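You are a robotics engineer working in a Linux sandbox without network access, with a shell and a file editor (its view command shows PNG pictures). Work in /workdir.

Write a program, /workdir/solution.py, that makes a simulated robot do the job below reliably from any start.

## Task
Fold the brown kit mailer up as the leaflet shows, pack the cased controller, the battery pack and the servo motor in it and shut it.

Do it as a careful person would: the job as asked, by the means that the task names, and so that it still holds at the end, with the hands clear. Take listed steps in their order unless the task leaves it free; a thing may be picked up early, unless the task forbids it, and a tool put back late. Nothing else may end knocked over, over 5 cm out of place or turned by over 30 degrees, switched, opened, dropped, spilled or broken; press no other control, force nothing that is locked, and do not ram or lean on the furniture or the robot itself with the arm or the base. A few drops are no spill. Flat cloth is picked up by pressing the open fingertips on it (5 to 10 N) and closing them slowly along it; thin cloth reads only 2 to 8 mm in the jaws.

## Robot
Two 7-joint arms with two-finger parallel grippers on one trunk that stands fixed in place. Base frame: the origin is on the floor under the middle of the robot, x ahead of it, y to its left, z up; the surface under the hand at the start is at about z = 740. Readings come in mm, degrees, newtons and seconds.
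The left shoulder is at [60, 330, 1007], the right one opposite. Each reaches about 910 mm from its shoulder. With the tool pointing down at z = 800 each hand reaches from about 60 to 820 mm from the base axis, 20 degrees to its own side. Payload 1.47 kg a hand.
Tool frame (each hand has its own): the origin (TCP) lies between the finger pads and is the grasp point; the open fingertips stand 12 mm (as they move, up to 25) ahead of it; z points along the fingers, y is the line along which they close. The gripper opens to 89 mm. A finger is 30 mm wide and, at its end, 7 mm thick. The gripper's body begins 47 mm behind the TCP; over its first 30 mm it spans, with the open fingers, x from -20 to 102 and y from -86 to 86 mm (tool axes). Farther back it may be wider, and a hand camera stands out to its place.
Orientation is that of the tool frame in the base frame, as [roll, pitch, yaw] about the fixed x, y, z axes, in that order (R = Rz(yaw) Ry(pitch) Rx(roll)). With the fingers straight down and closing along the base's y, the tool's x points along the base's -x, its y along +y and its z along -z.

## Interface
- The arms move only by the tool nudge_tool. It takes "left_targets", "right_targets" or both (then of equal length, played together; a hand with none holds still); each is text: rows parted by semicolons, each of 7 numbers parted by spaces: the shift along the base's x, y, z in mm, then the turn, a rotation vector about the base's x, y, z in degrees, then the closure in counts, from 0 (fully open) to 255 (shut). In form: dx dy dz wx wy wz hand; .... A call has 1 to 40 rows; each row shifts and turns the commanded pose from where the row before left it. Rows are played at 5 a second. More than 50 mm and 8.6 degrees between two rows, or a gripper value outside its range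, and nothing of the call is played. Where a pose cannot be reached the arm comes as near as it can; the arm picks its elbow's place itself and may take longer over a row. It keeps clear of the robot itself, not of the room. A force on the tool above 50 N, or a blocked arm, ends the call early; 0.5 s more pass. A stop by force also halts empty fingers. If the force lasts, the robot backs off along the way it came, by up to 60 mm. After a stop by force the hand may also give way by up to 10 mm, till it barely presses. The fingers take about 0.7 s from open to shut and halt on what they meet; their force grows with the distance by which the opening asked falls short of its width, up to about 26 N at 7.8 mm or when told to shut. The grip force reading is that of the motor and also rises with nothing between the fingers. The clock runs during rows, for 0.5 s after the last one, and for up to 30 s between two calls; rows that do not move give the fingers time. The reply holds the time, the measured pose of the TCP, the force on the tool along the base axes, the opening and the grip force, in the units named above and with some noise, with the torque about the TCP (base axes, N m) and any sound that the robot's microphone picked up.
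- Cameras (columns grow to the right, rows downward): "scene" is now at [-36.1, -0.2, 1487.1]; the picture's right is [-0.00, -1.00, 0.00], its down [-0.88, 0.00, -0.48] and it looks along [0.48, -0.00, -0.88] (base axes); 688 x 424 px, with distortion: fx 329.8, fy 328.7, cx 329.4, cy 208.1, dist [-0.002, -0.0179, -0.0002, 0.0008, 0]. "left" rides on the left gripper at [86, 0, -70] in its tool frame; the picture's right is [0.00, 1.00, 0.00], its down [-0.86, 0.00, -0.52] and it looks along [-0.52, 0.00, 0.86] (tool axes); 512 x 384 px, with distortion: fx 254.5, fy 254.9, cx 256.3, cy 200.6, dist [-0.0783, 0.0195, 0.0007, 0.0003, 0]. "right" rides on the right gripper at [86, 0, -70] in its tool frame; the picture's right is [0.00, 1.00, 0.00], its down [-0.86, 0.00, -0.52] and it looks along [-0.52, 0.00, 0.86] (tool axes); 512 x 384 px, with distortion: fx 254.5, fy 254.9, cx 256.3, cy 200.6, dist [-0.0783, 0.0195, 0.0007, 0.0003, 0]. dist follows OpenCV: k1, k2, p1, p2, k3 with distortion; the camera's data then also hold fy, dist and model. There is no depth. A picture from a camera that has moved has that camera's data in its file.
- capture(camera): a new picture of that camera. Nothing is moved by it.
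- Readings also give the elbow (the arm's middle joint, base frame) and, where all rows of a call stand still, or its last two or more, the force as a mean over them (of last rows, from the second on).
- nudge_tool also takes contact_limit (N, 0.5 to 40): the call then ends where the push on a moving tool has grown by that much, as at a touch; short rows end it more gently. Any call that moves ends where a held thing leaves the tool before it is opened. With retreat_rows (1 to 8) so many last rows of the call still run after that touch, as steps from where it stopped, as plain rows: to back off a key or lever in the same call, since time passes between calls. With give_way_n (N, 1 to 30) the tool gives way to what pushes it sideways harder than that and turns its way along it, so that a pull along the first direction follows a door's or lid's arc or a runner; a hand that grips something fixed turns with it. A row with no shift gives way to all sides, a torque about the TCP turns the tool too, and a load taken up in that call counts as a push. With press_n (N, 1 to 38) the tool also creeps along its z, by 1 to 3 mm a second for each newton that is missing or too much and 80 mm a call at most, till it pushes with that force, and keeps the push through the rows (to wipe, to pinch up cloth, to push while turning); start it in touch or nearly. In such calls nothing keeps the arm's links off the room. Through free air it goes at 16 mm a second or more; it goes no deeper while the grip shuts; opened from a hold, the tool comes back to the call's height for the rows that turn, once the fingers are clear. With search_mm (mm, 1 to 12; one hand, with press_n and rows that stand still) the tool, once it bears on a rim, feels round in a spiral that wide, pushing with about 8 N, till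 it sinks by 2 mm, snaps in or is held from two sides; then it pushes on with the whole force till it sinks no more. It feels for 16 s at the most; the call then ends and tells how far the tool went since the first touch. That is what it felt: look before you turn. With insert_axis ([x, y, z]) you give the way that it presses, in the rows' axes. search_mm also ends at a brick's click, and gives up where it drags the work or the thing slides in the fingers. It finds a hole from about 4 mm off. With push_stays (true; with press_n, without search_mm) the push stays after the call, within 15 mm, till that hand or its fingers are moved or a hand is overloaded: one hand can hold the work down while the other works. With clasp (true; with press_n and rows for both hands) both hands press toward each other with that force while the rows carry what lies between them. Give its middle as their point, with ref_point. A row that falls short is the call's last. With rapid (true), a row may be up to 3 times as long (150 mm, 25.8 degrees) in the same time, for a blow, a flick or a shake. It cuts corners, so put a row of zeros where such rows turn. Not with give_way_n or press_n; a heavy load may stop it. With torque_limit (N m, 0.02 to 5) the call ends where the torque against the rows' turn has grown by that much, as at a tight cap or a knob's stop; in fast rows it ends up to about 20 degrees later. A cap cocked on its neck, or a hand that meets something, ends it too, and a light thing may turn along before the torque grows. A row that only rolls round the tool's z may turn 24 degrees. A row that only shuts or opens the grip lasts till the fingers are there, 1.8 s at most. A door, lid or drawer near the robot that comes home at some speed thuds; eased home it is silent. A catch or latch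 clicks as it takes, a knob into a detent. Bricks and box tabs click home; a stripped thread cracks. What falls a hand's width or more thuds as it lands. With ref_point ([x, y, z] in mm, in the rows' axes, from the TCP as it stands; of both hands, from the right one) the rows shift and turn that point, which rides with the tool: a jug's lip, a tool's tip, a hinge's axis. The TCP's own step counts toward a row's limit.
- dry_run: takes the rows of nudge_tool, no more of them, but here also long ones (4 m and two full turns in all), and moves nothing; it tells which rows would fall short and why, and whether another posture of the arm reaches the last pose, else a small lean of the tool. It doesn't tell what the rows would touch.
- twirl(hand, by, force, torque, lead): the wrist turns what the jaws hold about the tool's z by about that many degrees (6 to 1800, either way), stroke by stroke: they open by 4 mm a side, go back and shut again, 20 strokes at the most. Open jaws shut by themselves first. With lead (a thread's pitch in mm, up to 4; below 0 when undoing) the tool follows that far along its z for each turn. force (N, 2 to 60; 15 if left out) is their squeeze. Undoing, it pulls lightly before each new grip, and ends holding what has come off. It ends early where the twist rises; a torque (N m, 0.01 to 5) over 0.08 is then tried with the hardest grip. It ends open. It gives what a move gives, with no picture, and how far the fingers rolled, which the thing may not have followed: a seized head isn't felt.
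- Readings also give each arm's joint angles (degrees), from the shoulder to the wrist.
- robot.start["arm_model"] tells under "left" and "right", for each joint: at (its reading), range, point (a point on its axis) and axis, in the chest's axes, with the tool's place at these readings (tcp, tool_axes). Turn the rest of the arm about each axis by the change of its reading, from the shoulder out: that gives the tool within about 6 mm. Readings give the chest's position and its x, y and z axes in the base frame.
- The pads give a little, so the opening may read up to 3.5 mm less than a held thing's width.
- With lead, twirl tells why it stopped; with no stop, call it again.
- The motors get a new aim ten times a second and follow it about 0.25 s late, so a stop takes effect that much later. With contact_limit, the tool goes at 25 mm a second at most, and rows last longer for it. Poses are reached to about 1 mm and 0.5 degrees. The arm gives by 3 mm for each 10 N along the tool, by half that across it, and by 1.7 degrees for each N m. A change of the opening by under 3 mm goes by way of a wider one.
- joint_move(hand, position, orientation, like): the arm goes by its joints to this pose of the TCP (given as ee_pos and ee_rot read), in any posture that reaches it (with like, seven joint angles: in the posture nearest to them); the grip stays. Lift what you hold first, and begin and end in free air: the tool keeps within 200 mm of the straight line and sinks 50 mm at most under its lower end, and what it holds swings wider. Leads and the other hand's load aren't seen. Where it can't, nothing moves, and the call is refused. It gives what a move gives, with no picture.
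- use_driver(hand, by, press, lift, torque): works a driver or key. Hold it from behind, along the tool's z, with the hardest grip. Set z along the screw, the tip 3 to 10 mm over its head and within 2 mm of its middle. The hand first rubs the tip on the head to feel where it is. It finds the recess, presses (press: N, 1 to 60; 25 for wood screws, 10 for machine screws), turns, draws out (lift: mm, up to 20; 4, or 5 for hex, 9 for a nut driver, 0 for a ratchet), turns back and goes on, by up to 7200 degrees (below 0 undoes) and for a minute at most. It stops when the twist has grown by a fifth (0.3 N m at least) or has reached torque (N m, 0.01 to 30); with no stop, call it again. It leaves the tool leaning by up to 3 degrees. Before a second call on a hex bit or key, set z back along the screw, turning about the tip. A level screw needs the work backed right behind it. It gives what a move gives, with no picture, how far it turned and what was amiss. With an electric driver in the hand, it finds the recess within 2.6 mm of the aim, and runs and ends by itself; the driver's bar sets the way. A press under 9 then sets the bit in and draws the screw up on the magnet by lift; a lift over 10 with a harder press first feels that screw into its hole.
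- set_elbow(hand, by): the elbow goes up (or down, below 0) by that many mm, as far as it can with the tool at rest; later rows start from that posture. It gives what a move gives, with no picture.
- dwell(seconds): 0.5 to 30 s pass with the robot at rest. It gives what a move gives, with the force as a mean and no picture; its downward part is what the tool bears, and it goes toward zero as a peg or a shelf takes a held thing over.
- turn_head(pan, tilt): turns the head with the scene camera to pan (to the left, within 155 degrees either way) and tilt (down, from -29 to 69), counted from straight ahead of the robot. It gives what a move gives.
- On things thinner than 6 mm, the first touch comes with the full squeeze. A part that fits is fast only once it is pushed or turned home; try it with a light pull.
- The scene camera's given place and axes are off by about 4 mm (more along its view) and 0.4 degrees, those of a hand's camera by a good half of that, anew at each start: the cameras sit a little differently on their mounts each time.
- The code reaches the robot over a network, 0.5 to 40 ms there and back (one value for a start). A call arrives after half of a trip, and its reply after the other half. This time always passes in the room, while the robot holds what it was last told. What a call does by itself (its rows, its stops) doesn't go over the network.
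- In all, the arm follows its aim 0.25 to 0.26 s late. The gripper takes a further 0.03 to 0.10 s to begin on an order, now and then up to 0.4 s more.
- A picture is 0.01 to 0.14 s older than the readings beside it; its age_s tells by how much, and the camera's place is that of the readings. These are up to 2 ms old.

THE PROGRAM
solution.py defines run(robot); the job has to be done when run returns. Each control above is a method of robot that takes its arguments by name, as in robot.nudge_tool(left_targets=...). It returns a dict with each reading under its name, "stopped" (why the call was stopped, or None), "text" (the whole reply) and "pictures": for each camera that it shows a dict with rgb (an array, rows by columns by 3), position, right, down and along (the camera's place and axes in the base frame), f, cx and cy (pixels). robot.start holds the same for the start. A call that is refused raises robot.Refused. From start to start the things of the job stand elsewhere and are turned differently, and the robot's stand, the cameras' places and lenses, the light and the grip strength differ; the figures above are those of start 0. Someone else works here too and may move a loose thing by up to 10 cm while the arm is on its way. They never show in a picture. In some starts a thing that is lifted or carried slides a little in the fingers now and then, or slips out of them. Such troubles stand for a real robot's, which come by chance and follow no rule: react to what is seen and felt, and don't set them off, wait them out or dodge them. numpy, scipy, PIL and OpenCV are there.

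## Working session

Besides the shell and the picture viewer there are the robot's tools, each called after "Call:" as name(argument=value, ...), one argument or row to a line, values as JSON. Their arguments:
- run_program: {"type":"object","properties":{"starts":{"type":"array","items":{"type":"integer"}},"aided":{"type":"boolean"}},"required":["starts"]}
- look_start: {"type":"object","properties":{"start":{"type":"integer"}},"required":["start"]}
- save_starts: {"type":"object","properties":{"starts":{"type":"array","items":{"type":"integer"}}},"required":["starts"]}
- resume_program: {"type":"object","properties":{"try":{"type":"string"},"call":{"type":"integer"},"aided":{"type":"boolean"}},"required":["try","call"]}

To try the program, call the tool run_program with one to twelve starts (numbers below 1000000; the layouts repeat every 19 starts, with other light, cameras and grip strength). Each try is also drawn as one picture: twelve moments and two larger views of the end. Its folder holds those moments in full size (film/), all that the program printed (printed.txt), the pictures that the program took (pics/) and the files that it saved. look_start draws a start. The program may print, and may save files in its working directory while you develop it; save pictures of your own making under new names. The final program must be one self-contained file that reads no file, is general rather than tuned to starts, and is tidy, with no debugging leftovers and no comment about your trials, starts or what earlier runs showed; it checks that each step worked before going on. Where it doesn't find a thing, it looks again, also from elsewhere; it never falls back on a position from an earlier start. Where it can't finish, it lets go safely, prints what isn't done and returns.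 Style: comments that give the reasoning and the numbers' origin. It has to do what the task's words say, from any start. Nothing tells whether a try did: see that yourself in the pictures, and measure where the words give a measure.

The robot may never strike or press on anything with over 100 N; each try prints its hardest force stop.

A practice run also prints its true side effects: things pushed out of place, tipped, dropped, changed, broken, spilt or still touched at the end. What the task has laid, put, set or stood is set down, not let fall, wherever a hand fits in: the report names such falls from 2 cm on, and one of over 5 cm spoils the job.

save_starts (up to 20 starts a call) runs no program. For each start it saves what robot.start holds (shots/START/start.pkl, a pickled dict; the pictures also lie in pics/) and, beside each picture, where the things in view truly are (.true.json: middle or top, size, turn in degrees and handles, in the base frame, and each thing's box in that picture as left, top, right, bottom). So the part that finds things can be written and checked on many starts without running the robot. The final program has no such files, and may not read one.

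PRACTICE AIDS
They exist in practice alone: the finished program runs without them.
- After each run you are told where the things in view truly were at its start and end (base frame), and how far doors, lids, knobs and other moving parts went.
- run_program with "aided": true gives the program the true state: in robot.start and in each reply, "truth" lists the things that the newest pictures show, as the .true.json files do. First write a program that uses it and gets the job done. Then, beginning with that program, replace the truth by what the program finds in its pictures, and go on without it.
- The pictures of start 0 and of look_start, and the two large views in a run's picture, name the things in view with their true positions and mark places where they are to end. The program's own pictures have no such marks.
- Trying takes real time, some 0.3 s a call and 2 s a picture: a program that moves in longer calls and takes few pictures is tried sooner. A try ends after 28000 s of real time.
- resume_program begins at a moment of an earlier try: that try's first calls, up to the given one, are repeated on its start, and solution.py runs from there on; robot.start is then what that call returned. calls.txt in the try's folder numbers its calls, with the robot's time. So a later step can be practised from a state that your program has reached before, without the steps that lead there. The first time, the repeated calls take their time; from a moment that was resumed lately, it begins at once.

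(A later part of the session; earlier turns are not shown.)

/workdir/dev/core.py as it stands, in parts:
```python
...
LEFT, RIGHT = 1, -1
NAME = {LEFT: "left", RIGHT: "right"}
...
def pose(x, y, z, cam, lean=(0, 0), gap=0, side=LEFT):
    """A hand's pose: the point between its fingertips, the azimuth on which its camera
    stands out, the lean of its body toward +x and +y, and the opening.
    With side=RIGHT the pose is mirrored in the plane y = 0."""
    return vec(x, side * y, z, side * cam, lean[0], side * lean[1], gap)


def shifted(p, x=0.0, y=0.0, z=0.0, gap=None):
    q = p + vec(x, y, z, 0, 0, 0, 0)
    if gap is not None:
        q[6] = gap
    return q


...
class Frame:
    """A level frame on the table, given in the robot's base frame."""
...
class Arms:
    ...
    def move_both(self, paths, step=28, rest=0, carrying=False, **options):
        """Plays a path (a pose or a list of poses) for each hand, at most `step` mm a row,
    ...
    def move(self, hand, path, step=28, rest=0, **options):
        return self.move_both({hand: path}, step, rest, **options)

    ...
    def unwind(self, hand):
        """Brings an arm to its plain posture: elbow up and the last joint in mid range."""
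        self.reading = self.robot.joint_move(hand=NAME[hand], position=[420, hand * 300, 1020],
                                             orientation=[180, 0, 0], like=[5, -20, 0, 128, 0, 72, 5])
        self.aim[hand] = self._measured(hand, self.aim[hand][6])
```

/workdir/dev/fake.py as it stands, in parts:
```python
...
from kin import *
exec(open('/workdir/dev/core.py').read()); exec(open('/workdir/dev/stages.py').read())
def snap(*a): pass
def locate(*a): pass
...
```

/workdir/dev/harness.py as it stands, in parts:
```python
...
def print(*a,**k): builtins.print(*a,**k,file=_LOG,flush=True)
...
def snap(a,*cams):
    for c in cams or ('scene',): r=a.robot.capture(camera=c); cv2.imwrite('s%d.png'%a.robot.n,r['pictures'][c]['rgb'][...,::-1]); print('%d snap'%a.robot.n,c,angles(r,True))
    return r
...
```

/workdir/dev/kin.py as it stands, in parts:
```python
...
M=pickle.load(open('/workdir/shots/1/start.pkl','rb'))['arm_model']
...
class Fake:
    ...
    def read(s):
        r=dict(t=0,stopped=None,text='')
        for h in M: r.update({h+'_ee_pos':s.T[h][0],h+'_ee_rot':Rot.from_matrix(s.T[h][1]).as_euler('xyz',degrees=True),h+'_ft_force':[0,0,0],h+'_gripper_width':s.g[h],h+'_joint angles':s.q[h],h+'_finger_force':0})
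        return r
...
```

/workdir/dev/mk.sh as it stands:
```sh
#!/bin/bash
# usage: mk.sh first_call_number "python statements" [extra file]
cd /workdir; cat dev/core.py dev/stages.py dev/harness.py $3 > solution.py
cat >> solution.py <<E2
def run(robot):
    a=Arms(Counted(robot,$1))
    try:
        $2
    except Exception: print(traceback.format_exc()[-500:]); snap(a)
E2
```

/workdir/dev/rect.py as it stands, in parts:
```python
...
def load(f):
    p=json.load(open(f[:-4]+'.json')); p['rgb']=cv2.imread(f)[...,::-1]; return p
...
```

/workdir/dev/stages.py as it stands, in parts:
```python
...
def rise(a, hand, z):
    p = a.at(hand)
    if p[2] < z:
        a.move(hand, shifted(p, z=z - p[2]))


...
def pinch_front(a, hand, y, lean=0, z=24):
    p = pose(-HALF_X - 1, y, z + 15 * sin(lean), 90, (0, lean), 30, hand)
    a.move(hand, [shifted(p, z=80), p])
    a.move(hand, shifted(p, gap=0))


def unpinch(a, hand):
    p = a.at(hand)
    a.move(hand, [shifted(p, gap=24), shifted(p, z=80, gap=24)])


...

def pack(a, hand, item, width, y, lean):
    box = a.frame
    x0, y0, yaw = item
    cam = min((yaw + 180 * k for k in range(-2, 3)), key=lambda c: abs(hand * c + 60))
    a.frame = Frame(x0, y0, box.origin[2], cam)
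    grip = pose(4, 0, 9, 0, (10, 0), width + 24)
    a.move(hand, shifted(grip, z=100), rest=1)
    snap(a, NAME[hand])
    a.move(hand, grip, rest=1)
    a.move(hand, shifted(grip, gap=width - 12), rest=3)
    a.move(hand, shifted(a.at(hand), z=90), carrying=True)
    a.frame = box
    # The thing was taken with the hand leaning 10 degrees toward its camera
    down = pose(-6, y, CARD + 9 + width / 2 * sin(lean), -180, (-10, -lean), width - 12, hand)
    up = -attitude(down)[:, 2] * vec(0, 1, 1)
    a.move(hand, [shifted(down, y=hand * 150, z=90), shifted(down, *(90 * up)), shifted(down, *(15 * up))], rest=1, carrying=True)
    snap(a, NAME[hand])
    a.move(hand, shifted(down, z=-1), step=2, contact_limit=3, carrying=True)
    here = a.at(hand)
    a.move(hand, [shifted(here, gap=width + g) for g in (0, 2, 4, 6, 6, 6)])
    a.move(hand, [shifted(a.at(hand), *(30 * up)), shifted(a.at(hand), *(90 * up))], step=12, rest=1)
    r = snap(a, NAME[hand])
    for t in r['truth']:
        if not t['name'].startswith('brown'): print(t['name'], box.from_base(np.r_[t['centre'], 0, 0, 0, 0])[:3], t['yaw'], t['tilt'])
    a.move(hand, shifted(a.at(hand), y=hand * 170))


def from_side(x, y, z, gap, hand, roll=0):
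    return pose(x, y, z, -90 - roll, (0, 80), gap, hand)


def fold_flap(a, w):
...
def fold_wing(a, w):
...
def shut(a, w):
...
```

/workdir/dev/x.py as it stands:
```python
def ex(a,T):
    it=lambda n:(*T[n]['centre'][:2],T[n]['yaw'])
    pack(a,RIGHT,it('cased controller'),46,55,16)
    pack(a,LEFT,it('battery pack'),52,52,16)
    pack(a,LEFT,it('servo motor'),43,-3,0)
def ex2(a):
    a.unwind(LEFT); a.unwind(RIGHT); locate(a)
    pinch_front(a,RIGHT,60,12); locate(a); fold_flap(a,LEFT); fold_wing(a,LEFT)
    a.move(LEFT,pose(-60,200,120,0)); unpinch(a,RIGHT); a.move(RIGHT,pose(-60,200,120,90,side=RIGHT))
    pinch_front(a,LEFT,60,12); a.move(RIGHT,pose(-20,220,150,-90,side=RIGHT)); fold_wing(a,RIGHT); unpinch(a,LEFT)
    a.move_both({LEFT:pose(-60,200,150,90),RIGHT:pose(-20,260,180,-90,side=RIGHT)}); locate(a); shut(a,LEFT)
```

```bash
cd /workdir; cat dev/kin.py; cat dev/l.sh dev/crop.py dev/rect.py; ls runs | tail -3; ls runs/040_start7; tail -20 runs/040_start7/log.txt
```

```text
import numpy as np,pickle
from scipy.spatial.transform import Rotation as Rot
np.set_printoptions(precision=1,suppress=True,linewidth=200)
M=pickle.load(open('/workdir/shots/1/start.pkl','rb'))['arm_model']
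CH=np.array([0,0,1007.])
def fk(h,q):
    m=M[h]; R=np.eye(3); t=np.zeros(3); P=[];A=[]
    for i in range(7):
        p=np.array(m['point'][i]); a=np.array(m['axis'][i]); P.append(R@p+t+CH); A.append(R@a)
        r=Rot.from_rotvec(a*np.radians(q[i]-m['at'][i])).as_matrix()
        t=t+R@(p-r@p); R=R@r
    return R@m['tcp']+t+CH, R@np.array(m['tool_axes']).T, np.array(P), np.array(A)
def ik(h,q,p,R,j3=None,n=60):
    q=np.array(q,float); rg=np.array(M[h]['range'])
    for _ in range(n):
        t,r,P,A=fk(h,q)
        e=np.r_[(p-t)/300,Rot.from_matrix(R@r.T).as_rotvec()]
        J=np.r_[np.cross(A,t-P).T/300,A.T]
        if j3 is not None: J=np.r_[J,[[0,0,1,0,0,0,0]]]; e=np.r_[e,np.radians(j3-q[2])]
        if np.abs(e).max()<1e-4: break
        d=J.T@np.linalg.solve(J@J.T+1e-4*np.eye(len(e)),e); d*=min(1,.3/np.abs(d).max())
        q=q+np.degrees(d); q[:6]=np.clip(q[:6],rg[:6,0],rg[:6,1])
    return q,np.abs(e).max()

def tip_ahead(g): return np.sqrt(55.0**2-(g/2-9.0)**2)-29.9
def spheres(h,q,gap):
    """rough sphere model: centre, radius, part"""
    t,R,P,A=fk(h,q); o=[]
    def seg(a,b,r,n,name):
        for u in np.linspace(0,1,n): o.append((a+(b-a)*u,r,name))
    f=A[4]*np.sign(A[4]@(P[4]-P[3]))
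    seg(P[0]-[0,0,267],P[0],70,4,'base'); seg(P[1],P[2],65,5,'upper'); seg(P[3],P[4]-f*190,58,5,'elbow')
    seg(P[4]-f*190,P[4],45,8,'fore'); seg(P[4]-A[5]*25,P[4]+A[5]*25,45,3,'wr5')
    z=R[:,2]; seg(P[6]-z*115,P[6],43,6,'wr6'); seg(P[6],t-z*100,42,3,'body')
    for y in(-25,0,25): o.append((t+R@[0,y,-68],24,'palm'))
    for s in(-1,1):
        ta=tip_ahead(gap); o.append((t+R@[0,s*(gap/2+21),ta-61],15,'knuckle')); o.append((t+R@[0,s*(gap/2+8),ta-42],12,'finger')); o.append((t+R@[0,s*(gap/2+2),ta-12],12,'finger'))
    o.append((t+R@[-52,0,-100],23,'plug')); o.append((t+R@[-52,0,-125],23,'plug'))
    o.append((t+R@[84,0,-72],28,'cam')); o.append((t+R@[50,0,-90],15,'cam'))
    return np.array([x[0] for x in o]),np.array([x[1] for x in o],float),[x[2] for x in o]
def clearance(ql,qr,gl,gr):
    a,ra,na=spheres('left',ql,gl); b,rb,nb=spheres('right',qr,gr)
    D=np.linalg.norm(a[:,None]-b[None],axis=2)-ra[:,None]-rb[None]
    i,j=np.unravel_index(D.argmin(),D.shape); return D[i,j],na[i],nb[j]
class Fake:
    Refused=Exception
    def __init__(s,n):
        st=pickle.load(open(f'/workdir/shots/{n}/start.pkl','rb'))
        s.q={h:np.array(st[h+'_joint angles'],float) for h in M}; s.g={h:89 for h in M}
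        s.T={h:fk(h,s.q[h])[:2] for h in M}; s.start=s.read(); s.log=[]; s.tag=''
    def read(s):
        r=dict(t=0,stopped=None,text='')
        for h in M: r.update({h+'_ee_pos':s.T[h][0],h+'_ee_rot':Rot.from_matrix(s.T[h][1]).as_euler('xyz',degrees=True),h+'_ft_force':[0,0,0],h+'_gripper_width':s.g[h],h+'_joint angles':s.q[h],h+'_finger_force':0})
        return r
    def joint_move(s,hand,position,orientation,like):
        s.T[hand]=(np.array(position,float),Rot.from_euler('xyz',orientation,degrees=True).as_matrix()); s.q[hand]=ik(hand,like,*s.T[hand])[0]; return s.read()
    def dwell(s,seconds): return s.read()
    def nudge_tool(s,**k):
        rows={h:np.array([r.split() for r in k[h+'_targets'].split(';')],float) for h in M if h+'_targets' in k}
        n=len(next(iter(rows.values()))); acc=0
        for i in range(n):
            for h,r in rows.items():
                assert np.linalg.norm(r[i,:3])<=50 and (np.linalg.norm(r[i,3:6])<=8.6 or abs(r[i,3:6]@s.T[h][1][:,2])>.999*np.linalg.norm(r[i,3:6])),r[i]
                s.T[h]=(s.T[h][0]+r[i,:3],Rot.from_rotvec(r[i,3:6],degrees=True).as_matrix()@s.T[h][1]); s.g[h]=89*(1-r[i,6]/255)
                acc+=np.linalg.norm(r[i,:3])+2*np.linalg.norm(r[i,3:6])
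            if acc<35 and (i<n-1 or acc==0): continue
            acc=0; e=0
            for h in rows:
                s.q[h],e1=ik(h,s.q[h],*s.T[h],n=12); e=max(e,e1)
            s.log.append((s.tag,e,*clearance(s.q['left'],s.q['right'],s.g['left'],s.g['right']),s.q['left'].copy(),s.q['right'].copy()))
        return s.read()
import json,glob
def truth(n):
    T={}
    for f in glob.glob(f'/workdir/shots/{n}/pics/*.true.json'):
        d=json.load(open(f)); d=d if isinstance(d,list) else d.get('things',d)
        for t in d: T[t['name']]=t
    return T
#!/bin/bash
cd /workdir; d=$(ls -d runs/* | tail -1); echo $d; cut -c1-210 $d/log.txt | tail -n ${1:-200}
#!/usr/bin/env python3
# usage: crop.py out cols files...  scene pictures cropped around the box, hand pictures whole
import cv2,numpy as np,sys,os
out,cols=sys.argv[1],int(sys.argv[2]); ims=[]
for f in sys.argv[3:]:
    a=cv2.imread(f)
    if a.shape[1]==688: a=a[120:255,225:405]
    else: a=a[::-1,::-1]
    a=cv2.resize(a,(440,330),interpolation=cv2.INTER_CUBIC)
    a=(255*(a/255.)**0.7).astype('uint8')
    cv2.putText(a,os.path.basename(f)[:-4],(3,14),0,0.5,(0,255,255),1); ims.append(a)
while len(ims)%cols: ims.append(ims[0]*0)
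cv2.imwrite(out,np.vstack([np.hstack(ims[i:i+cols]) for i in range(0,len(ims),cols)]))
import sys; sys.path.insert(0,'/workdir/dev')
from kin import *; import cv2
def load(f):
    p=json.load(open(f[:-4]+'.json')); p['rgb']=cv2.imread(f)[...,::-1]; return p
def proj(p,P):
    P=P-p['position']; z=P@p['along']; x=P@p['right']/z; y=P@p['down']/z; r=x*x+y*y; k=p['dist']
    g=1+k[0]*r+k[1]*r*r
    u=(x*g+2*k[2]*x*y+k[3]*(r+2*x*x))*p['f']+p['cx']; v=(y*g+k[2]*(r+2*y*y)+2*k[3]*x*y)*p['fy']+p['cy']
    return np.where(z>0,u,-9),v
def rect(p,x,y,yaw,X,Y,s=2,z=742.5):
    xs=np.arange(X[1],X[0],-1/s); ys=np.arange(Y[1],Y[0],-1/s)
    P=np.stack([*np.meshgrid(xs,ys,indexing='ij'),np.zeros((len(xs),len(ys)))],-1)@Rot.from_rotvec([0,0,yaw],degrees=True).as_matrix().T+[x,y,z]
    u,v=proj(p,P); return cv2.remap(np.ascontiguousarray(p['rgb'][...,::-1]),u.astype('f4'),v.astype('f4'),cv2.INTER_CUBIC)
038_start7
039_start7
040_start7
calls.txt
film
film.png
joints.txt
log.txt
pics
printed.txt
s152.png
s159.png
s167.png
s168.png
s172.png
s173.png
s178.png
solution.py
157 t326 unpinch l(-58 61 108) F(-0.1 0.5 -0.4) box(451 -2 742 y0 t0) 
158 t328 run l(-72 243 111) F(-0.1 -0.4 0.0) rbe=90 
159 snap scene lid=2 tk=4 lfe=85 lbe=80 rbe=90 lo=0 lt=0 li=0 rt=84 ri=96 lw=-0 rw=0 box(451 -2 742 y0 t0)
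160 t334 side_wall r(49 -80 213) F(-0.3 0.7 1.8) w2.9 l(-11 253 17) F(0.2 -0.3 -0.6) lid=3 tk=4 box(452 -4 754 y0 t7) 
161 t337 side_wall l(-11 216 56) F(-0.6 0.3 -0.2) lo=13 lt=8 li=7 box(451 -5 753 y0 t7) 
162 t338 side_wall r(50 -56 209) F(-0.5 0.0 -0.1) w2.9 l(-12 202 73) F(0.0 0.2 -0.2) B=88 lbe=83 lo=36 lt=9 li=8 box(450 -2 742 y0 t0) 
163 t342 side_wall l(-24 113 113) F(-0.1 0.0 0.2) lid=2 tk=5 lfe=89 lbe=89 lo=88 lt=5 li=4 box(446 -4 742 y0 t0) 
164 t344 side_wall l(-21 89 72) F(0.3 -0.2 1.4) lid=3 tk=4 lfe=90 lbe=90 lo=90 lt=76 li=12 box(449 -3 742 y0 t0) 
165 t348 side_wall l(-21 92 18) F(-1.1 -1.5 0.8) lo=89 lt=98 li=59 box(449 -3 742 y-1 t0) 
166 t351 side_wall l(-22 102 19) F(0.4 -2.4 0.8) w9.5 lo=90 lt=70 li=110 box(449 0 743 y0 t1) 
167 snap left F=90 B=88 lid=3 tk=4 lfe=90 lbe=90 lo=90 lt=70 li=110 rt=84 lw=-0 rw=0 box(449 0 743 y0 t1)
168 snap scene F=90 B=88 lid=3 tk=4 lfe=90 lbe=90 lo=90 lt=70 li=110 rt=84 ri=96 rw=0 box(449 0 743 y0 t1)
169 t354 seat l(-21 102 74) F(0.0 -0.1 0.0) lt=78 li=101 box(450 -1 743 y-1 t1) 
170 t357 seat l(-20 100 70) F(-2.4 0.2 10.7) lt=81 li=99 box(450 -3 741 y-1 t0)  heard: click, click
171 t358 seat l(-22 102 96) F(-0.1 -0.7 -0.2) box(450 -2 742 y-1 t0) 
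172 snap left F=90 B=88 lid=3 tk=4 lfe=90 lbe=90 lo=90 lt=81 li=99 lw=-0 rw=0 box(450 -2 742 y-1 t0)
173 snap scene F=90 B=88 lid=3 tk=4 lfe=90 lbe=90 lo=90 lt=81 li=99 lw=-0 rw=0 box(450 -2 742 y-1 t0)
174 t360 unpinch r(52 -54 287) F(0.4 0.0 -0.2) lid=1 tk=1 box(449 -3 741 y-1 t0) 
175 t361 run l(-40 236 181) F(0.3 -0.1 -0.4)  
178 snap scene tk=1 lfe=90 rfe=90 rbe=90 lo=90 lt=81 ro=90 rt=84 ri=96 lw=-0 rw=0 box(449 -3 741 y-1 t0)
```

View /workdir/runs/040_start7/film.png

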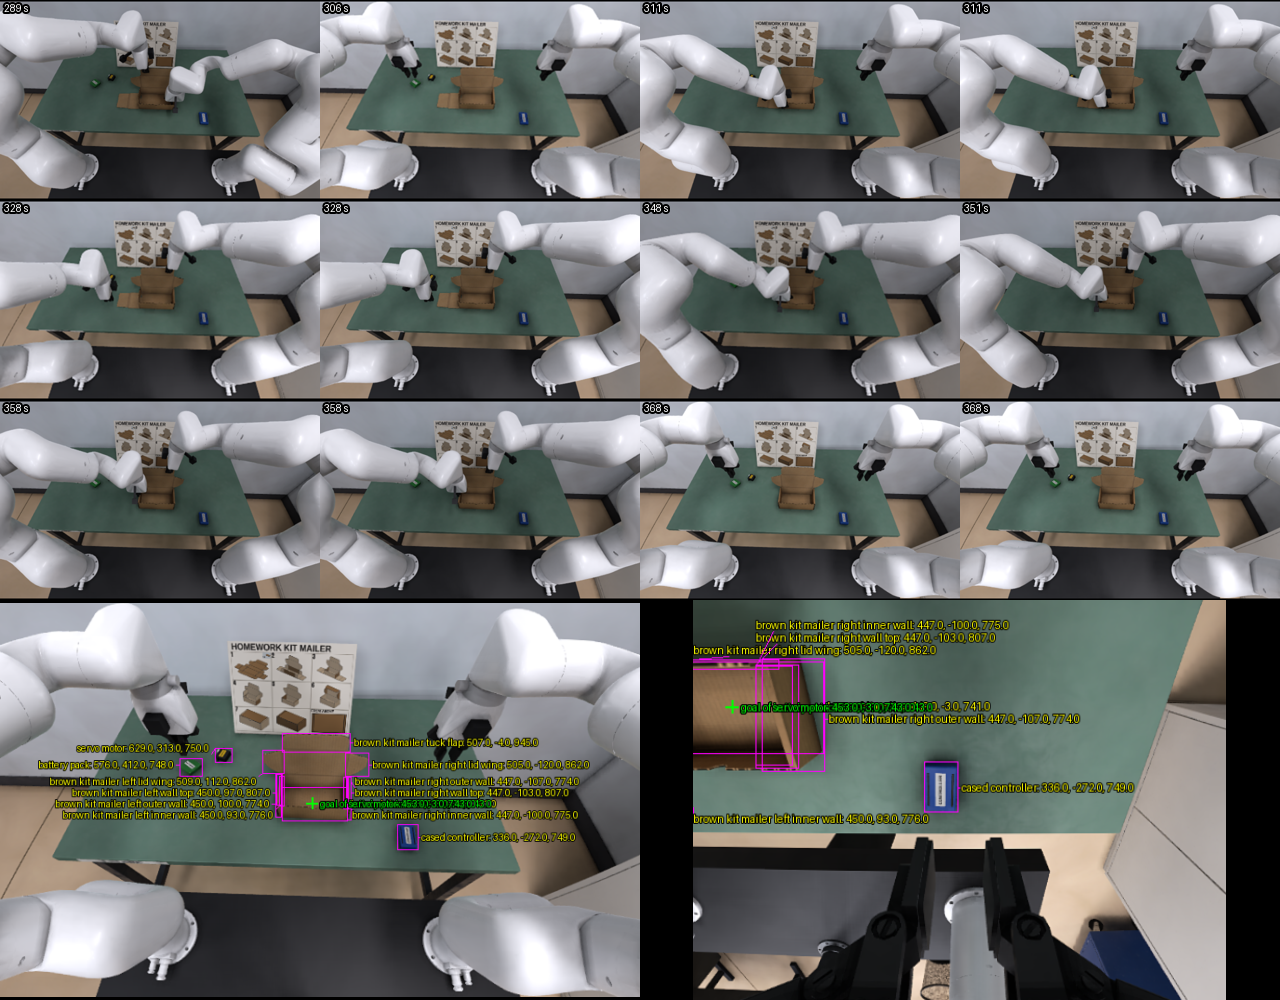

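```bash
cd /workdir; python3 -c "
import json
d=json.load(open('shots/7/pics/000_scene.true.json'))
d=d if isinstance(d,list) else d.get('things',d)
for t in d: print({k:v for k,v in t.items() if k!='box'})
" | cut -c1-420
```

```text
{'name': 'brown kit mailer', 'centre': [438.0, 65.0, 741.0], 'size': [206.0, 113.0, 3.0], 'yaw': -101.0, 'tilt': 0, 'foot_top_z': [740.0, 743.0]}
{'name': 'cased controller', 'centre': [336.0, -272.0, 749.0], 'size': [72.0, 46.0, 18.0], 'yaw': -2.0, 'tilt': 0, 'foot_top_z': [740.0, 758.0]}
{'name': 'brown kit mailer inside', 'top': [442.0, 65.0, 743.0], 'size': [162.0, 86.0], 'yaw': -101.0}
{'name': 'battery pack', 'centre': [576.0, 412.0, 748.0], 'size': [56.0, 52.0, 17.0], 'yaw': -126.0, 'tilt': 0, 'foot_top_z': [740.0, 757.0]}
{'name': 'servo motor', 'centre': [629.0, 313.0, 750.0], 'size': [54.0, 43.0, 20.0], 'yaw': -18.0, 'tilt': 0, 'foot_top_z': [740.0, 760.0]}
{'name': 'brown kit mailer right wall top', 'centre': [406.0, -103.0, 741.0], 'moves': 'turns', 'axis': [-0.98, 0.19, 0.0], 'pivot': [407.0, -100.0, 741.0], 'now': 0.0, 'shut_open': [90.0, 0.0]}
{'name': 'brown kit mailer right inner wall', 'centre': [400.0, -138.0, 741.0], 'handles': [[395.0, -162.0, 741.0]], 'moves': 'turns', 'axis': [-0.98, 0.19, 0.0], 'pivot': [406.0, -107.0, 741.0], 'now': 0.0, 'shut_open': [90.0, 0.0]}
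{'name': 'brown kit mailer right outer wall', 'centre': [413.0, -68.0, 741.0], 'moves': 'turns', 'axis': [-0.98, 0.19, 0.0], 'pivot': [419.0, -36.0, 741.0], 'now': -0.0, 'shut_open': [90.0, 0.0]}
{'name': 'brown kit mailer right back ear', 'centre': [501.0, -74.0, 741.0], 'handles': [[494.0, -92.0, 741.0]], 'moves': 'turns', 'axis': [-0.98, 0.19, 0.0], 'pivot': [508.0, -50.0, 741.0], 'now': 0.0, 'shut_open': [90.0, 0.0]}
{'name': 'brown kit mailer right front ear', 'centre': [329.0, -41.0, 741.0], 'handles': [[329.0, -61.0, 741.0]], 'moves': 'turns', 'axis': [-0.98, 0.19, 0.0], 'pivot': [332.0, -16.0, 741.0], 'now': -0.0, 'shut_open': [90.0, 0.0]}
{'name': 'brown kit mailer right lid wing', 'centre': [590.0, -82.0, 741.0], 'handles': [[597.0, -107.0, 741.0]], 'moves': 'turns', 'axis': [-0.98, 0.19, 0.0], 'pivot': [593.0, -58.0, 741.0], 'now': 0.0, 'shut_open': [90.0, 0.0]}
{'name': 'brown kit mailer left inner wall', 'centre': [477.0, 269.0, 741.0], 'handles': [[482.0, 293.0, 741.0]], 'moves': 'turns', 'axis': [0.98, -0.19, 0.0], 'pivot': [471.0, 237.0, 741.0], 'now': 0.0, 'shut_open': [90.0, 0.0]}
{'name': 'brown kit mailer left wall top', 'centre': [471.0, 234.0, 741.0], 'moves': 'turns', 'axis': [0.98, -0.19, 0.0], 'pivot': [470.0, 231.0, 741.0], 'now': 0.0, 'shut_open': [90.0, 0.0]}
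{'name': 'brown kit mailer back wall', 'centre': [526.0, 49.0, 741.0], 'moves': 'turns', 'axis': [-0.19, -0.98, 0.0], 'pivot': [494.0, 55.0, 741.0], 'now': -0.0, 'shut_open': [90.0, 0.0]}
{'name': 'brown kit mailer left outer wall', 'centre': [464.0, 199.0, 741.0], 'moves': 'turns', 'axis': [0.98, -0.19, 0.0], 'pivot': [458.0, 167.0, 741.0], 'now': -0.0, 'shut_open': [90.0, 0.0]}
{'name': 'brown kit mailer left front ear', 'centre': [376.0, 205.0, 741.0], 'handles': [[383.0, 223.0, 741.0]], 'moves': 'turns', 'axis': [0.98, -0.19, 0.0], 'pivot': [369.0, 180.0, 741.0], 'now': -0.0, 'shut_open': [90.0, 0.0]}
```

```bash
cd /workdir; sed -i 's/^def snap(\*a): pass/def snap(*a): return {"truth":[]}/' dev/fake.py
python3 - <<'E'
import re
s=open('dev/stages.py').read()
s=s.replace("return pose(x, y, z, -90 - roll, (0, 80), gap, hand)","return pose(x, y, z, 90 - roll, (0, 80), gap, hand)")
open('dev/stages.py','w').write(s)
open('dev/x.py','w').write('''def ex(a,T):
    it=lambda n:(*T[n]['centre'][:2],T[n]['yaw'])
    pack(a,RIGHT,it('cased controller'),46,55,16)
    pack(a,LEFT,it('battery pack'),52,52,16)
    pack(a,LEFT,it('servo motor'),43,-3,0)
def ex2(a):
    a.unwind(LEFT); a.unwind(RIGHT); locate(a)
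    pinch_front(a,RIGHT,60,12); locate(a); fold_wing(a,LEFT)
    a.move(LEFT,pose(-60,200,120,90)); unpinch(a,RIGHT); a.move(RIGHT,pose(-60,200,120,90,side=RIGHT))
    pinch_front(a,LEFT,60,12); locate(a); fold_wing(a,RIGHT); fold_flap(a,RIGHT); unpinch(a,LEFT)
    a.move_both({LEFT:pose(-60,200,150,90),RIGHT:pose(-20,260,180,90,side=RIGHT)}); locate(a); shut(a,LEFT)
''')
E
python3 dev/fake.py "[7]" "exec(open('dev/x.py').read()); a.frame=Frame(449,-3,740,-1); ex(a,truth(7))"; python3 dev/fake.py "[7]" "exec(open('dev/x.py').read()); a.frame=Frame(449,-3,740,-1); ex2(a)"
```

```text
7 [449.  -3.] -1 clear -16 wr6-wr6 ex:4 | J7 151 ex:5 | J4 85..157 J6 25..72 J5 32 J2 43 
7 [449.  -3.] -1 clear 92 finger-plug ex2:8 | J7 137 ex2:11 | J4 91..148 J6 22..100 J5 89 J2 33 
```

```bash
cd /workdir; sed -i 's/y=hand \* 170))/y=hand * 290))/' dev/stages.py; python3 dev/fake.py "[7]" "exec(open('dev/x.py').read()); a.frame=Frame(449,-3,740,-1); ex(a,truth(7))"; dev/mk.sh 177 "T=locate(a); ex(a,T); ex2(a)" dev/x.py
```

```text
7 [449.  -3.] -1 clear 104 wr6-wr6 ex:4 | J7 171 ex:5 | J4 85..157 J6 25..72 J5 32 J2 43 
```

Call:
resume_program(
  try="040_start7",
  call=177,
  aided=true,
)

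```text
start 7: the program ran to its end; ended at 372 s after 5 calls; force stops 1, the hardest at 50 N; side effects: none; picture: runs/041_start7/film.png
truly, at the start (base frame, mm): brown kit mailer middle [438.0, 65.0, 741.0], turned -101.0 degrees; cased controller middle [336.0, -272.0, 749.0], turned -2.0 degrees; brown kit mailer inside top [442.0, 65.0, 743.0], turned -101.0 degrees; battery pack middle [576.0, 412.0, 748.0], turned -126.0 degrees; servo motor middle [629.0, 313.0, 750.0], turned -18.0 degrees; brown kit mailer right wall top middle [406.0, -103.0, 741.0], turned to 0.0 degrees (shut 90.0, open 0.0); brown kit mailer right inner wall middle [400.0, -138.0, 741.0], turned to 0.0 degrees (shut 90.0, open 0.0); brown kit mailer right outer wall middle [413.0, -68.0, 741.0], turned to -0.0 degrees (shut 90.0, open 0.0); brown kit mailer right back ear middle [501.0, -74.0, 741.0], turned to 0.0 degrees (shut 90.0, open 0.0); brown kit mailer right front ear middle [329.0, -41.0, 741.0], turned to -0.0 degrees (shut 90.0, open 0.0); brown kit mailer right lid wing middle [590.0, -82.0, 741.0], turned to 0.0 degrees (shut 90.0, open 0.0); brown kit mailer left inner wall middle [477.0, 269.0, 741.0], turned to 0.0 degrees (shut 90.0, open 0.0); brown kit mailer left wall top middle [471.0, 234.0, 741.0], turned to 0.0 degrees (shut 90.0, open 0.0); brown kit mailer back wall middle [526.0, 49.0, 741.0], turned to -0.0 degrees (shut 90.0, open 0.0); brown kit mailer left outer wall middle [464.0, 199.0, 741.0], turned to -0.0 degrees (shut 90.0, open 0.0); brown kit mailer left front ear middle [376.0, 205.0, 741.0], turned to -0.0 degrees (shut 90.0, open 0.0)
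truly, at the end (base frame, mm): brown kit mailer middle [449.0, -3.0, 741.0], turned -91.0 degrees; cased controller middle [358.0, -365.0, 749.0], turned 5.0 degrees; brown kit mailer inside top [453.0, -3.0, 743.0], turned -91.0 degrees; battery pack middle [576.0, 412.0, 748.0], turned -126.0 degrees; servo motor middle [629.0, 313.0, 750.0], turned -18.0 degrees; brown kit mailer right front ear middle [415.0, -103.0, 773.0], turned to 89.5 degrees (shut 90.0, open 0.0); brown kit mailer right outer wall middle [447.0, -107.0, 774.0], turned to 89.6 degrees (shut 90.0, open 0.0); brown kit mailer right wall top middle [447.0, -103.0, 807.0], turned to 83.7 degrees (shut 90.0, open 0.0); brown kit mailer right inner wall middle [447.0, -100.0, 775.0], turned to 95.6 degrees (shut 90.0, open 0.0); brown kit mailer right back ear middle [479.0, -104.0, 773.0], turned to 89.5 degrees (shut 90.0, open 0.0); brown kit mailer right lid wing middle [505.0, -120.0, 862.0], turned to 0.3 degrees (shut 90.0, open 0.0); brown kit mailer left lid wing middle [509.0, 112.0, 862.0], turned to -0.1 degrees (shut 90.0, open 0.0); brown kit mailer front wall middle [392.0, -2.0, 774.0], turned to 89.5 degrees (shut 90.0, open 0.0); brown kit mailer left wall top middle [450.0, 97.0, 807.0], turned to 80.7 degrees (shut 90.0, open 0.0); brown kit mailer back wall middle [506.0, -4.0, 774.0], turned to 88.5 degrees (shut 90.0, open 0.0); brown kit mailer left outer wall middle [450.0, 100.0, 774.0], turned to 89.6 degrees (shut 90.0, open 0.0)
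truly, parts that move: brown kit mailer right wall top turns from 90 (shut) to 0 (open) degrees: 0 at the start, 0 to 83.7 on the way, 83.7 at the end; brown kit mailer right inner wall turns from 90 (shut) to 0 (open) degrees: 0 at the start, 0 to 95.6 on the way, 95.6 at the end; brown kit mailer right outer wall turns from 90 (shut) to 0 (open) degrees: -0 at the start, -0 to 89.6 on the way, 89.6 at the end; brown kit mailer right back ear turns from 90 (shut) to 0 (open) degrees: 0 at the start, 0 to 89.5 on the way, 89.5 at the end; brown kit mailer right front ear turns from 90 (shut) to 0 (open) degrees: -0 at the start, -0 to 89.5 on the way, 89.5 at the end; brown kit mailer right lid wing turns from 90 (shut) to 0 (open) degrees: 0 at the start, 0 to 0.3 on the way, 0.3 at the end; brown kit mailer left inner wall turns from 90 (shut) to 0 (open) degrees: 0 at the start, 0 to 110.2 on the way, 98.6 at the end; brown kit mailer left wall top turns from 90 (shut) to 0 (open) degrees: 0 at the start, 0 to 98.2 on the way, 80.7 at the end
```

```bash
cd /workdir; dev/l.sh; ls runs/041_start7; python3 dev/crop.py pics/a.png 2 runs/041_start7/s*.png
```

```text
runs/041_start7
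178 snap scene tk=1 lfe=90 rfe=90 rbe=90 lo=90 lt=81 ro=90 rt=84 ri=96 lw=-0 rw=0 box(449 -3 741 y-1 t0)
179 t370 pack r(4 2 108) F(-1.0 -0.1 0.6) F=90 lid=1 
180 snap right F=90 lid=1 rfe=90 rbe=90 lo=90 lt=81 ro=90 rt=84 ri=96 lw=-0 rw=0 box(449 -3 741 y-1 t0)
181 t372 pack r(4 -1 21) F(0.6 -0.7 0.5) w73.9 B=88 stopped in row 5 (right hand): the force on the tool passed its limit 
({hand: path}, step, rest, **options)
           ~~~~~~~~~~~~~~^^^^^^^^^^^^^^^^^^^^^^^^^^^^^^^^^^^^^
  File "solution.py", line 449, in _move_both
    try: return _mb(s,paths,*a,**k)
                ~~~^^^^^^^^^^^^^^^^
  File "solution.py", line 163, in move_both
    raise Trouble(stopped or "a pose is out of reach")
<run_path>.Trouble: stopped in row 5 (right hand): the force on the tool passed its limit at 50 N (the readings are from after the stop); the commanded pose is now the measured one

182 snap scene F=90 B=88 rfe=90 rbe=90 lo=90 lt=81 ro=90 rt=84 ri=96 lw=-0 rw=0 box(449 -3 741 y-1 t0)
calls.txt
film
film.png
joints.txt
log.txt
pics
printed.txt
s178.png
s180.png
s182.png
solution.py
```

View /workdir/pics/a.png

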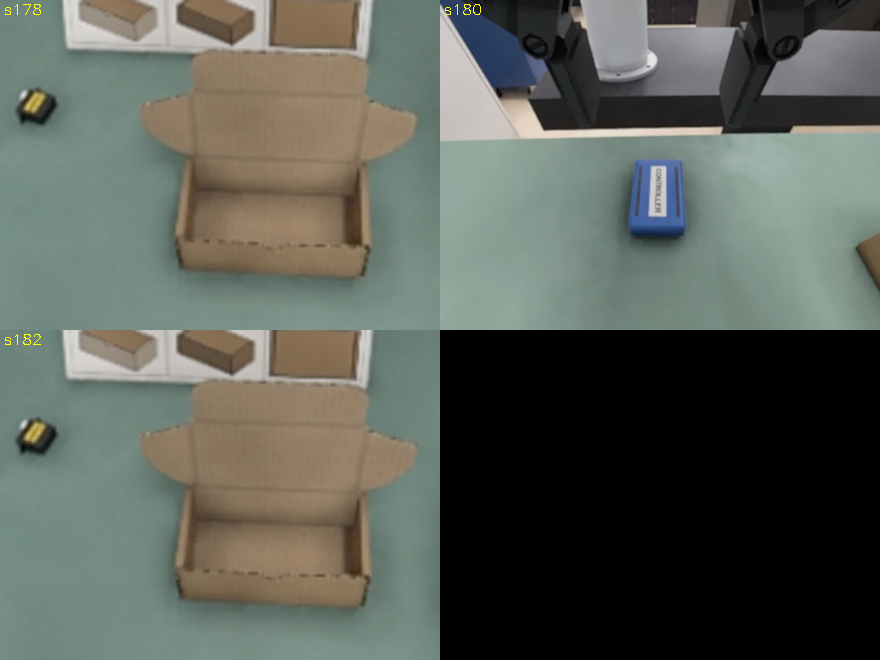

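View /workdir/runs/041_start7/film.png

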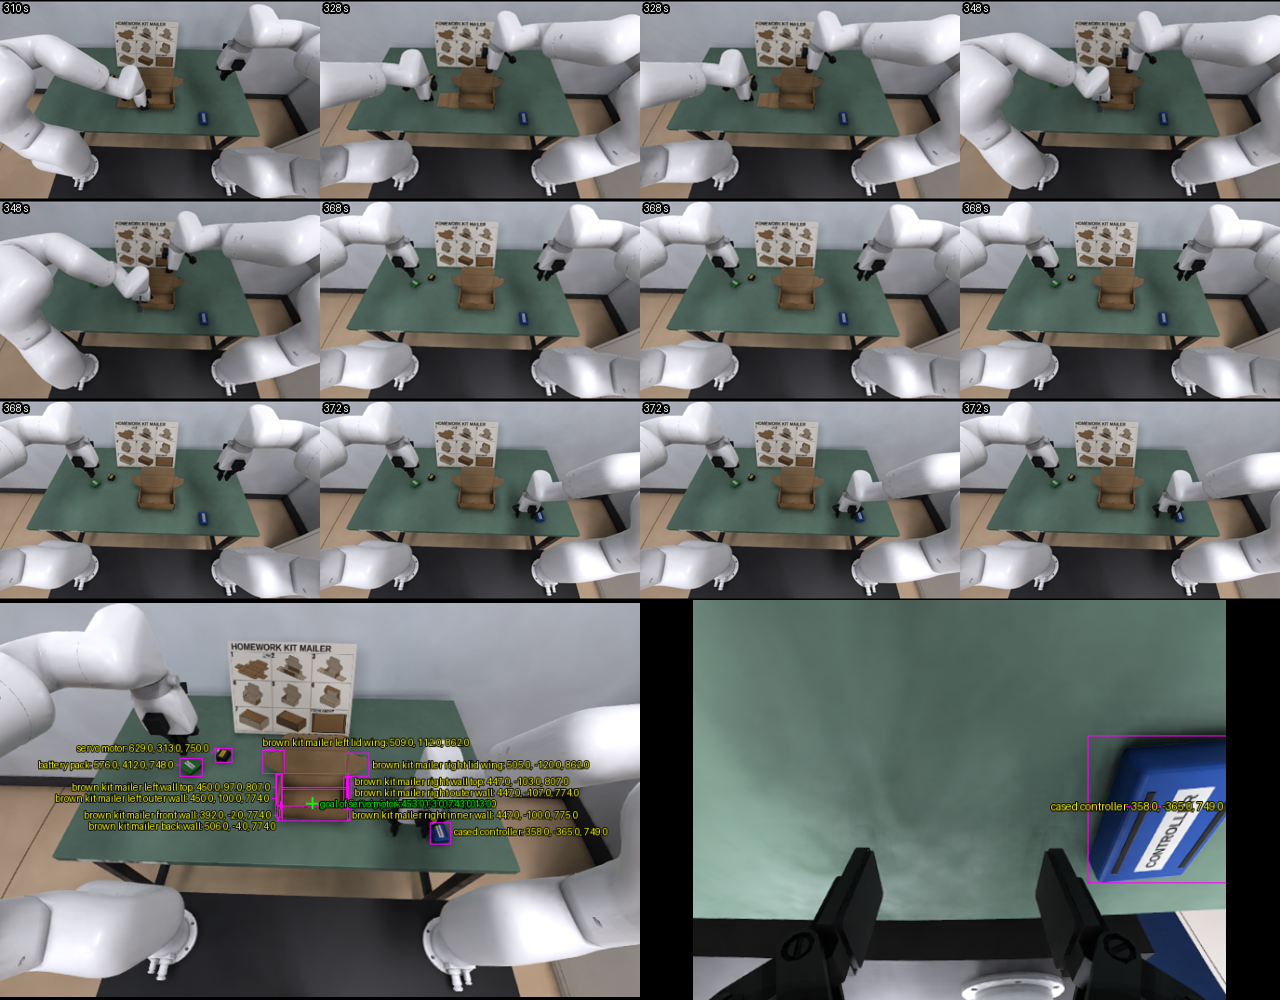

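```bash
cd /workdir; tail -5 runs/041_start7/calls.txt | cut -c1-700; cat runs/041_start7/printed.txt | tail; cat runs/041_start7/joints.txt
```

```text
178 368.3 s capture
179 370.2 s nudge_tool
180 370.2 s capture
181 371.8 s nudge_tool
182 371.8 s capture
179 3.4 -22.8 1.1 130.6 0.4 72.0 4.4 7.4 -19.0 3.2 152.3 3.6 56.6 9.8
181 3.4 -22.8 1.1 130.6 0.4 72.0 4.4 7.1 -3.9 3.4 156.5 3.4 37.9 9.4
```

```bash
cd /workdir; cat > dev/y.py <<'E'
def ex(a):
    a.frame=Frame(336,-272,740,-2)
    for z in (80,50,30,20,14,9):
        a.move(RIGHT,pose(4,0,z,0,(10,0),70),rest=1)
        r=a.robot.capture(camera='right')
        print([(t['name'],t['centre']) for t in r['truth'] if 'cased' in t['name']])
E
dev/mk.sh 180 "ex(a)" dev/y.py; python3 -c "
import sys; sys.path.insert(0,'dev')
from kin import *; print(M['right']['range'])"
```

```text
[[-175.0, 175.0], [-116.0, 118.0], [-175.0, 175.0], [-3.0, 181.0], [-175.0, 175.0], [-95.0, 178.0], [-175.0, 175.0]]
```

Call:
resume_program(
  try="041_start7",
  call=180,
  aided=true,
)

```text
start 7: the program ran to its end; ended at 376 s after 12 calls; force stops 0; side effects: none; picture: runs/042_start7/film.png
truly, at the start (base frame, mm): brown kit mailer middle [438.0, 65.0, 741.0], turned -101.0 degrees; cased controller middle [336.0, -272.0, 749.0], turned -2.0 degrees; brown kit mailer inside top [442.0, 65.0, 743.0], turned -101.0 degrees; battery pack middle [576.0, 412.0, 748.0], turned -126.0 degrees; servo motor middle [629.0, 313.0, 750.0], turned -18.0 degrees; brown kit mailer right wall top middle [406.0, -103.0, 741.0], turned to 0.0 degrees (shut 90.0, open 0.0); brown kit mailer right inner wall middle [400.0, -138.0, 741.0], turned to 0.0 degrees (shut 90.0, open 0.0); brown kit mailer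 right outer wall middle [413.0, -68.0, 741.0], turned to -0.0 degrees (shut 90.0, open 0.0); brown kit mailer right back ear middle [501.0, -74.0, 741.0], turned to 0.0 degrees (shut 90.0, open 0.0); brown kit mailer right front ear middle [329.0, -41.0, 741.0], turned to -0.0 degrees (shut 90.0, open 0.0); brown kit mailer right lid wing middle [590.0, -82.0, 741.0], turned to 0.0 degrees (shut 90.0, open 0.0); brown kit mailer left inner wall middle [477.0, 269.0, 741.0], turned to 0.0 degrees (shut 90.0, open 0.0); brown kit mailer left wall top middle [471.0, 234.0, 741.0], turned to 0.0 degrees (shut 90.0, open 0.0); brown kit mailer back wall middle [526.0, 49.0, 741.0], turned to -0.0 degrees (shut 90.0, open 0.0); brown kit mailer left outer wall middle [464.0, 199.0, 741.0], turned to -0.0 degrees (shut 90.0, open 0.0); brown kit mailer left front ear middle [376.0, 205.0, 741.0], turned to -0.0 degrees (shut 90.0, open 0.0)
truly, at the end (base frame, mm): brown kit mailer middle [449.0, -3.0, 741.0], turned -91.0 degrees; cased controller middle [360.0, -364.0, 749.0], turned 3.0 degrees; brown kit mailer inside top [453.0, -3.0, 743.0], turned -91.0 degrees; battery pack middle [576.0, 412.0, 748.0], turned -126.0 degrees; servo motor middle [629.0, 313.0, 750.0], turned -18.0 degrees; brown kit mailer right outer wall middle [447.0, -107.0, 774.0], turned to 89.6 degrees (shut 90.0, open 0.0); brown kit mailer right inner wall middle [447.0, -100.0, 775.0], turned to 95.6 degrees (shut 90.0, open 0.0); brown kit mailer right wall top middle [447.0, -103.0, 807.0], turned to 83.7 degrees (shut 90.0, open 0.0); brown kit mailer right lid wing middle [505.0, -120.0, 862.0], turned to 0.3 degrees (shut 90.0, open 0.0); brown kit mailer left lid wing middle [509.0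, 112.0, 862.0], turned to -0.1 degrees (shut 90.0, open 0.0); brown kit mailer front wall middle [392.0, -2.0, 774.0], turned to 89.5 degrees (shut 90.0, open 0.0); brown kit mailer left wall top middle [450.0, 97.0, 807.0], turned to 80.7 degrees (shut 90.0, open 0.0); brown kit mailer back wall middle [506.0, -4.0, 774.0], turned to 88.5 degrees (shut 90.0, open 0.0); brown kit mailer left outer wall middle [450.0, 100.0, 774.0], turned to 89.6 degrees (shut 90.0, open 0.0); brown kit mailer left inner wall middle [450.0, 93.0, 776.0], turned to 98.6 degrees (shut 90.0, open 0.0); brown kit mailer tuck flap middle [507.0, -4.0, 945.0], turned to 1.4 degrees (shut 90.0, open 0.0)
truly, parts that move: brown kit mailer right wall top turns from 90 (shut) to 0 (open) degrees: 0 at the start, 0 to 83.7 on the way, 83.7 at the end; brown kit mailer right inner wall turns from 90 (shut) to 0 (open) degrees: 0 at the start, 0 to 95.6 on the way, 95.6 at the end; brown kit mailer right outer wall turns from 90 (shut) to 0 (open) degrees: -0 at the start, -0 to 89.6 on the way, 89.6 at the end; brown kit mailer right back ear turns from 90 (shut) to 0 (open) degrees: 0 at the start, 0 to 0 on the way, 0 at the end; brown kit mailer right front ear turns from 90 (shut) to 0 (open) degrees: -0 at the start, -0 to -0 on the way, -0 at the end; brown kit mailer right lid wing turns from 90 (shut) to 0 (open) degrees: 0 at the start, 0 to 0.3 on the way, 0.3 at the end; brown kit mailer left inner wall turns from 90 (shut) to 0 (open) degrees: 0 at the start, 0 to 98.6 on the way, 98.6 at the end; brown kit mailer left wall top turns from 90 (shut) to 0 (open) degrees: 0 at the start, 0 to 80.7 on the way, 80.7 at the end
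```

```bash
cd /workdir; dev/l.sh
```

```text
runs/042_start7
181 t371 ex r(3 -1 81) F(0.9 -0.5 -0.2) F=90 B=88 lid=1 lo=90 lt=81 li=99 ro=90 rt=84 ri=96 box(449 -3 741 y-1 t0) 
[('cased controller', [336.0, -272.0, 749.0])]
183 t372 ex r(5 -1 50) F(0.7 -0.4 -0.3)  
[('cased controller', [355.0, -343.0, 749.0])]
185 t373 ex r(5 1 30) F(-0.5 0.3 0.3)  
[('cased controller', [360.0, -364.0, 749.0])]
187 t374 ex r(4 -2 19) F(0.4 -0.3 -0.2) tk=1 
[('cased controller', [360.0, -364.0, 749.0])]
189 t375 ex r(3 1 14) F(-0.2 0.2 -1.0)  
[('cased controller', [360.0, -364.0, 749.0])]
191 t376 ex r(5 1 9) F(-0.1 0.1 0.2)  
[('cased controller', [360.0, -364.0, 749.0])]
```

```bash
cd /workdir
python3 - <<'E'
s=open('dev/stages.py').read()
old=s[s.index("def pack("):s.index("    a.move(hand, shifted(grip, gap=width - 12), rest=3)")]
new='''def pack(a, hand, item, width, y, lean, name):
    box = a.frame
    while True:
        x0, y0, yaw = item
        cam = min((yaw + 180 * k for k in range(-2, 3)), key=lambda c: abs(hand * c + 60))
        a.frame = Frame(x0, y0, box.origin[2], cam)
        grip = pose(4, 0, 9, 0, (10, 0), width + 24)
        rise(a, hand, 60)
        a.move(hand, [shifted(grip, z=100), shifted(grip, z=40)], rest=1)
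        a.move(hand, grip, step=5, contact_limit=4)
        t = [t for t in snap(a, NAME[hand])['truth'] if t['name'] == name][0]
        item = (*t['centre'][:2], t['yaw'])
        if np.hypot(item[0] - x0, item[1] - y0) < 5:
            break
'''
s=s.replace(old,new)
open('dev/stages.py','w').write(s)
s=open('dev/x.py').read()
s=s.replace("46,55,16)","46,55,16,'cased controller')").replace("52,52,16)","52,52,16,'battery pack')").replace("43,-3,0)","43,-3,0,'servo motor')")
open('dev/x.py','w').write(s)
E
dev/mk.sh 177 "T=locate(a); ex(a,T); ex2(a)" dev/x.py
```

```text
(no output)
```

Call:
resume_program(
  try="040_start7",
  call=177,
  aided=true,
)

```text
start 7: the program ran to its end; ended at 518 s after 88 calls; force stops 0; side effects: kit box front is still touched; kit box flap is still touched; picture: runs/043_start7/film.png
truly, at the start (base frame, mm): brown kit mailer middle [438.0, 65.0, 741.0], turned -101.0 degrees; cased controller middle [336.0, -272.0, 749.0], turned -2.0 degrees; brown kit mailer inside top [442.0, 65.0, 743.0], turned -101.0 degrees; battery pack middle [576.0, 412.0, 748.0], turned -126.0 degrees; servo motor middle [629.0, 313.0, 750.0], turned -18.0 degrees; brown kit mailer right wall top middle [406.0, -103.0, 741.0], turned to 0.0 degrees (shut 90.0, open 0.0); brown kit mailer right inner wall middle [400.0, -138.0, 741.0], turned to 0.0 degrees (shut 90.0, open 0.0); brown kit mailer right outer wall middle [413.0, -68.0, 741.0], turned to -0.0 degrees (shut 90.0, open 0.0); brown kit mailer right back ear middle [501.0, -74.0, 741.0], turned to 0.0 degrees (shut 90.0, open 0.0); brown kit mailer right front ear middle [329.0, -41.0, 741.0], turned to -0.0 degrees (shut 90.0, open 0.0); brown kit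 mailer right lid wing middle [590.0, -82.0, 741.0], turned to 0.0 degrees (shut 90.0, open 0.0); brown kit mailer left inner wall middle [477.0, 269.0, 741.0], turned to 0.0 degrees (shut 90.0, open 0.0); brown kit mailer left wall top middle [471.0, 234.0, 741.0], turned to 0.0 degrees (shut 90.0, open 0.0); brown kit mailer back wall middle [526.0, 49.0, 741.0], turned to -0.0 degrees (shut 90.0, open 0.0); brown kit mailer left outer wall middle [464.0, 199.0, 741.0], turned to -0.0 degrees (shut 90.0, open 0.0); brown kit mailer left front ear middle [376.0, 205.0, 741.0], turned to -0.0 degrees (shut 90.0, open 0.0)
truly, at the end (base frame, mm): brown kit mailer middle [448.0, -4.0, 742.0], turned -91.0 degrees; cased controller middle [449.0, -66.0, 752.0], turned 179.0 degrees; brown kit mailer inside top [452.0, -4.0, 743.0], turned -91.0 degrees; battery pack middle [449.0, 56.0, 751.0], turned 180.0 degrees; servo motor middle [449.0, -6.0, 753.0], turned 179.0 degrees; brown kit mailer front wall middle [392.0, -3.0, 774.0], turned to 89.8 degrees (shut 90.0, open 0.0); brown kit mailer right lid wing middle [475.0, -95.0, 860.0], turned to 92.2 degrees (shut 90.0, open 0.0); brown kit mailer left wall top middle [450.0, 96.0, 807.0], turned to 80.9 degrees (shut 90.0, open 0.0); brown kit mailer left outer wall middle [450.0, 99.0, 774.0], turned to 89.6 degrees (shut 90.0, open 0.0); brown kit mailer tuck flap middle [469.0, -4.0, 928.0], turned to 59.9 degrees (shut 90.0, open 0.0); brown kit mailer left lid wing middle [477.0, 86.0, 860.0], turned to 93.6 degrees (shut 90.0, open 0.0); brown kit mailer lid middle [500.0, -5.0, 861.0], turned to 3.7 degrees (shut 90.0, open 0.0); brown kit mailer right wall top middle [447.0, -104.0, 807.0], turned to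 83.7 degrees (shut 90.0, open 0.0); brown kit mailer back wall middle [504.0, -5.0, 774.0], turned to 90.9 degrees (shut 90.0, open 0.0); brown kit mailer right inner wall middle [447.0, -100.0, 775.0], turned to 95.6 degrees (shut 90.0, open 0.0); brown kit mailer right outer wall middle [447.0, -108.0, 774.0], turned to 89.6 degrees (shut 90.0, open 0.0)
truly, parts that move: brown kit mailer right wall top turns from 90 (shut) to 0 (open) degrees: 0 at the start, 0 to 83.7 on the way, 83.7 at the end; brown kit mailer right inner wall turns from 90 (shut) to 0 (open) degrees: 0 at the start, 0 to 95.6 on the way, 95.6 at the end; brown kit mailer right outer wall turns from 90 (shut) to 0 (open) degrees: -0 at the start, -0 to 89.6 on the way, 89.6 at the end; brown kit mailer right back ear turns from 90 (shut) to 0 (open) degrees: 0 at the start, 0 to 0 on the way, 0 at the end; brown kit mailer right front ear turns from 90 (shut) to 0 (open) degrees: -0 at the start, -0 to 89.5 on the way, 89.5 at the end; brown kit mailer right lid wing turns from 90 (shut) to 0 (open) degrees: 0 at the start, 0 to 162.7 on the way, 92.2 at the end; brown kit mailer left inner wall turns from 90 (shut) to 0 (open) degrees: 0 at the start, 0 to 98.6 on the way, 98.4 at the end; brown kit mailer left wall top turns from 90 (shut) to 0 (open) degrees: 0 at the start, 0 to 80.9 on the way, 80.9 at the end
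```

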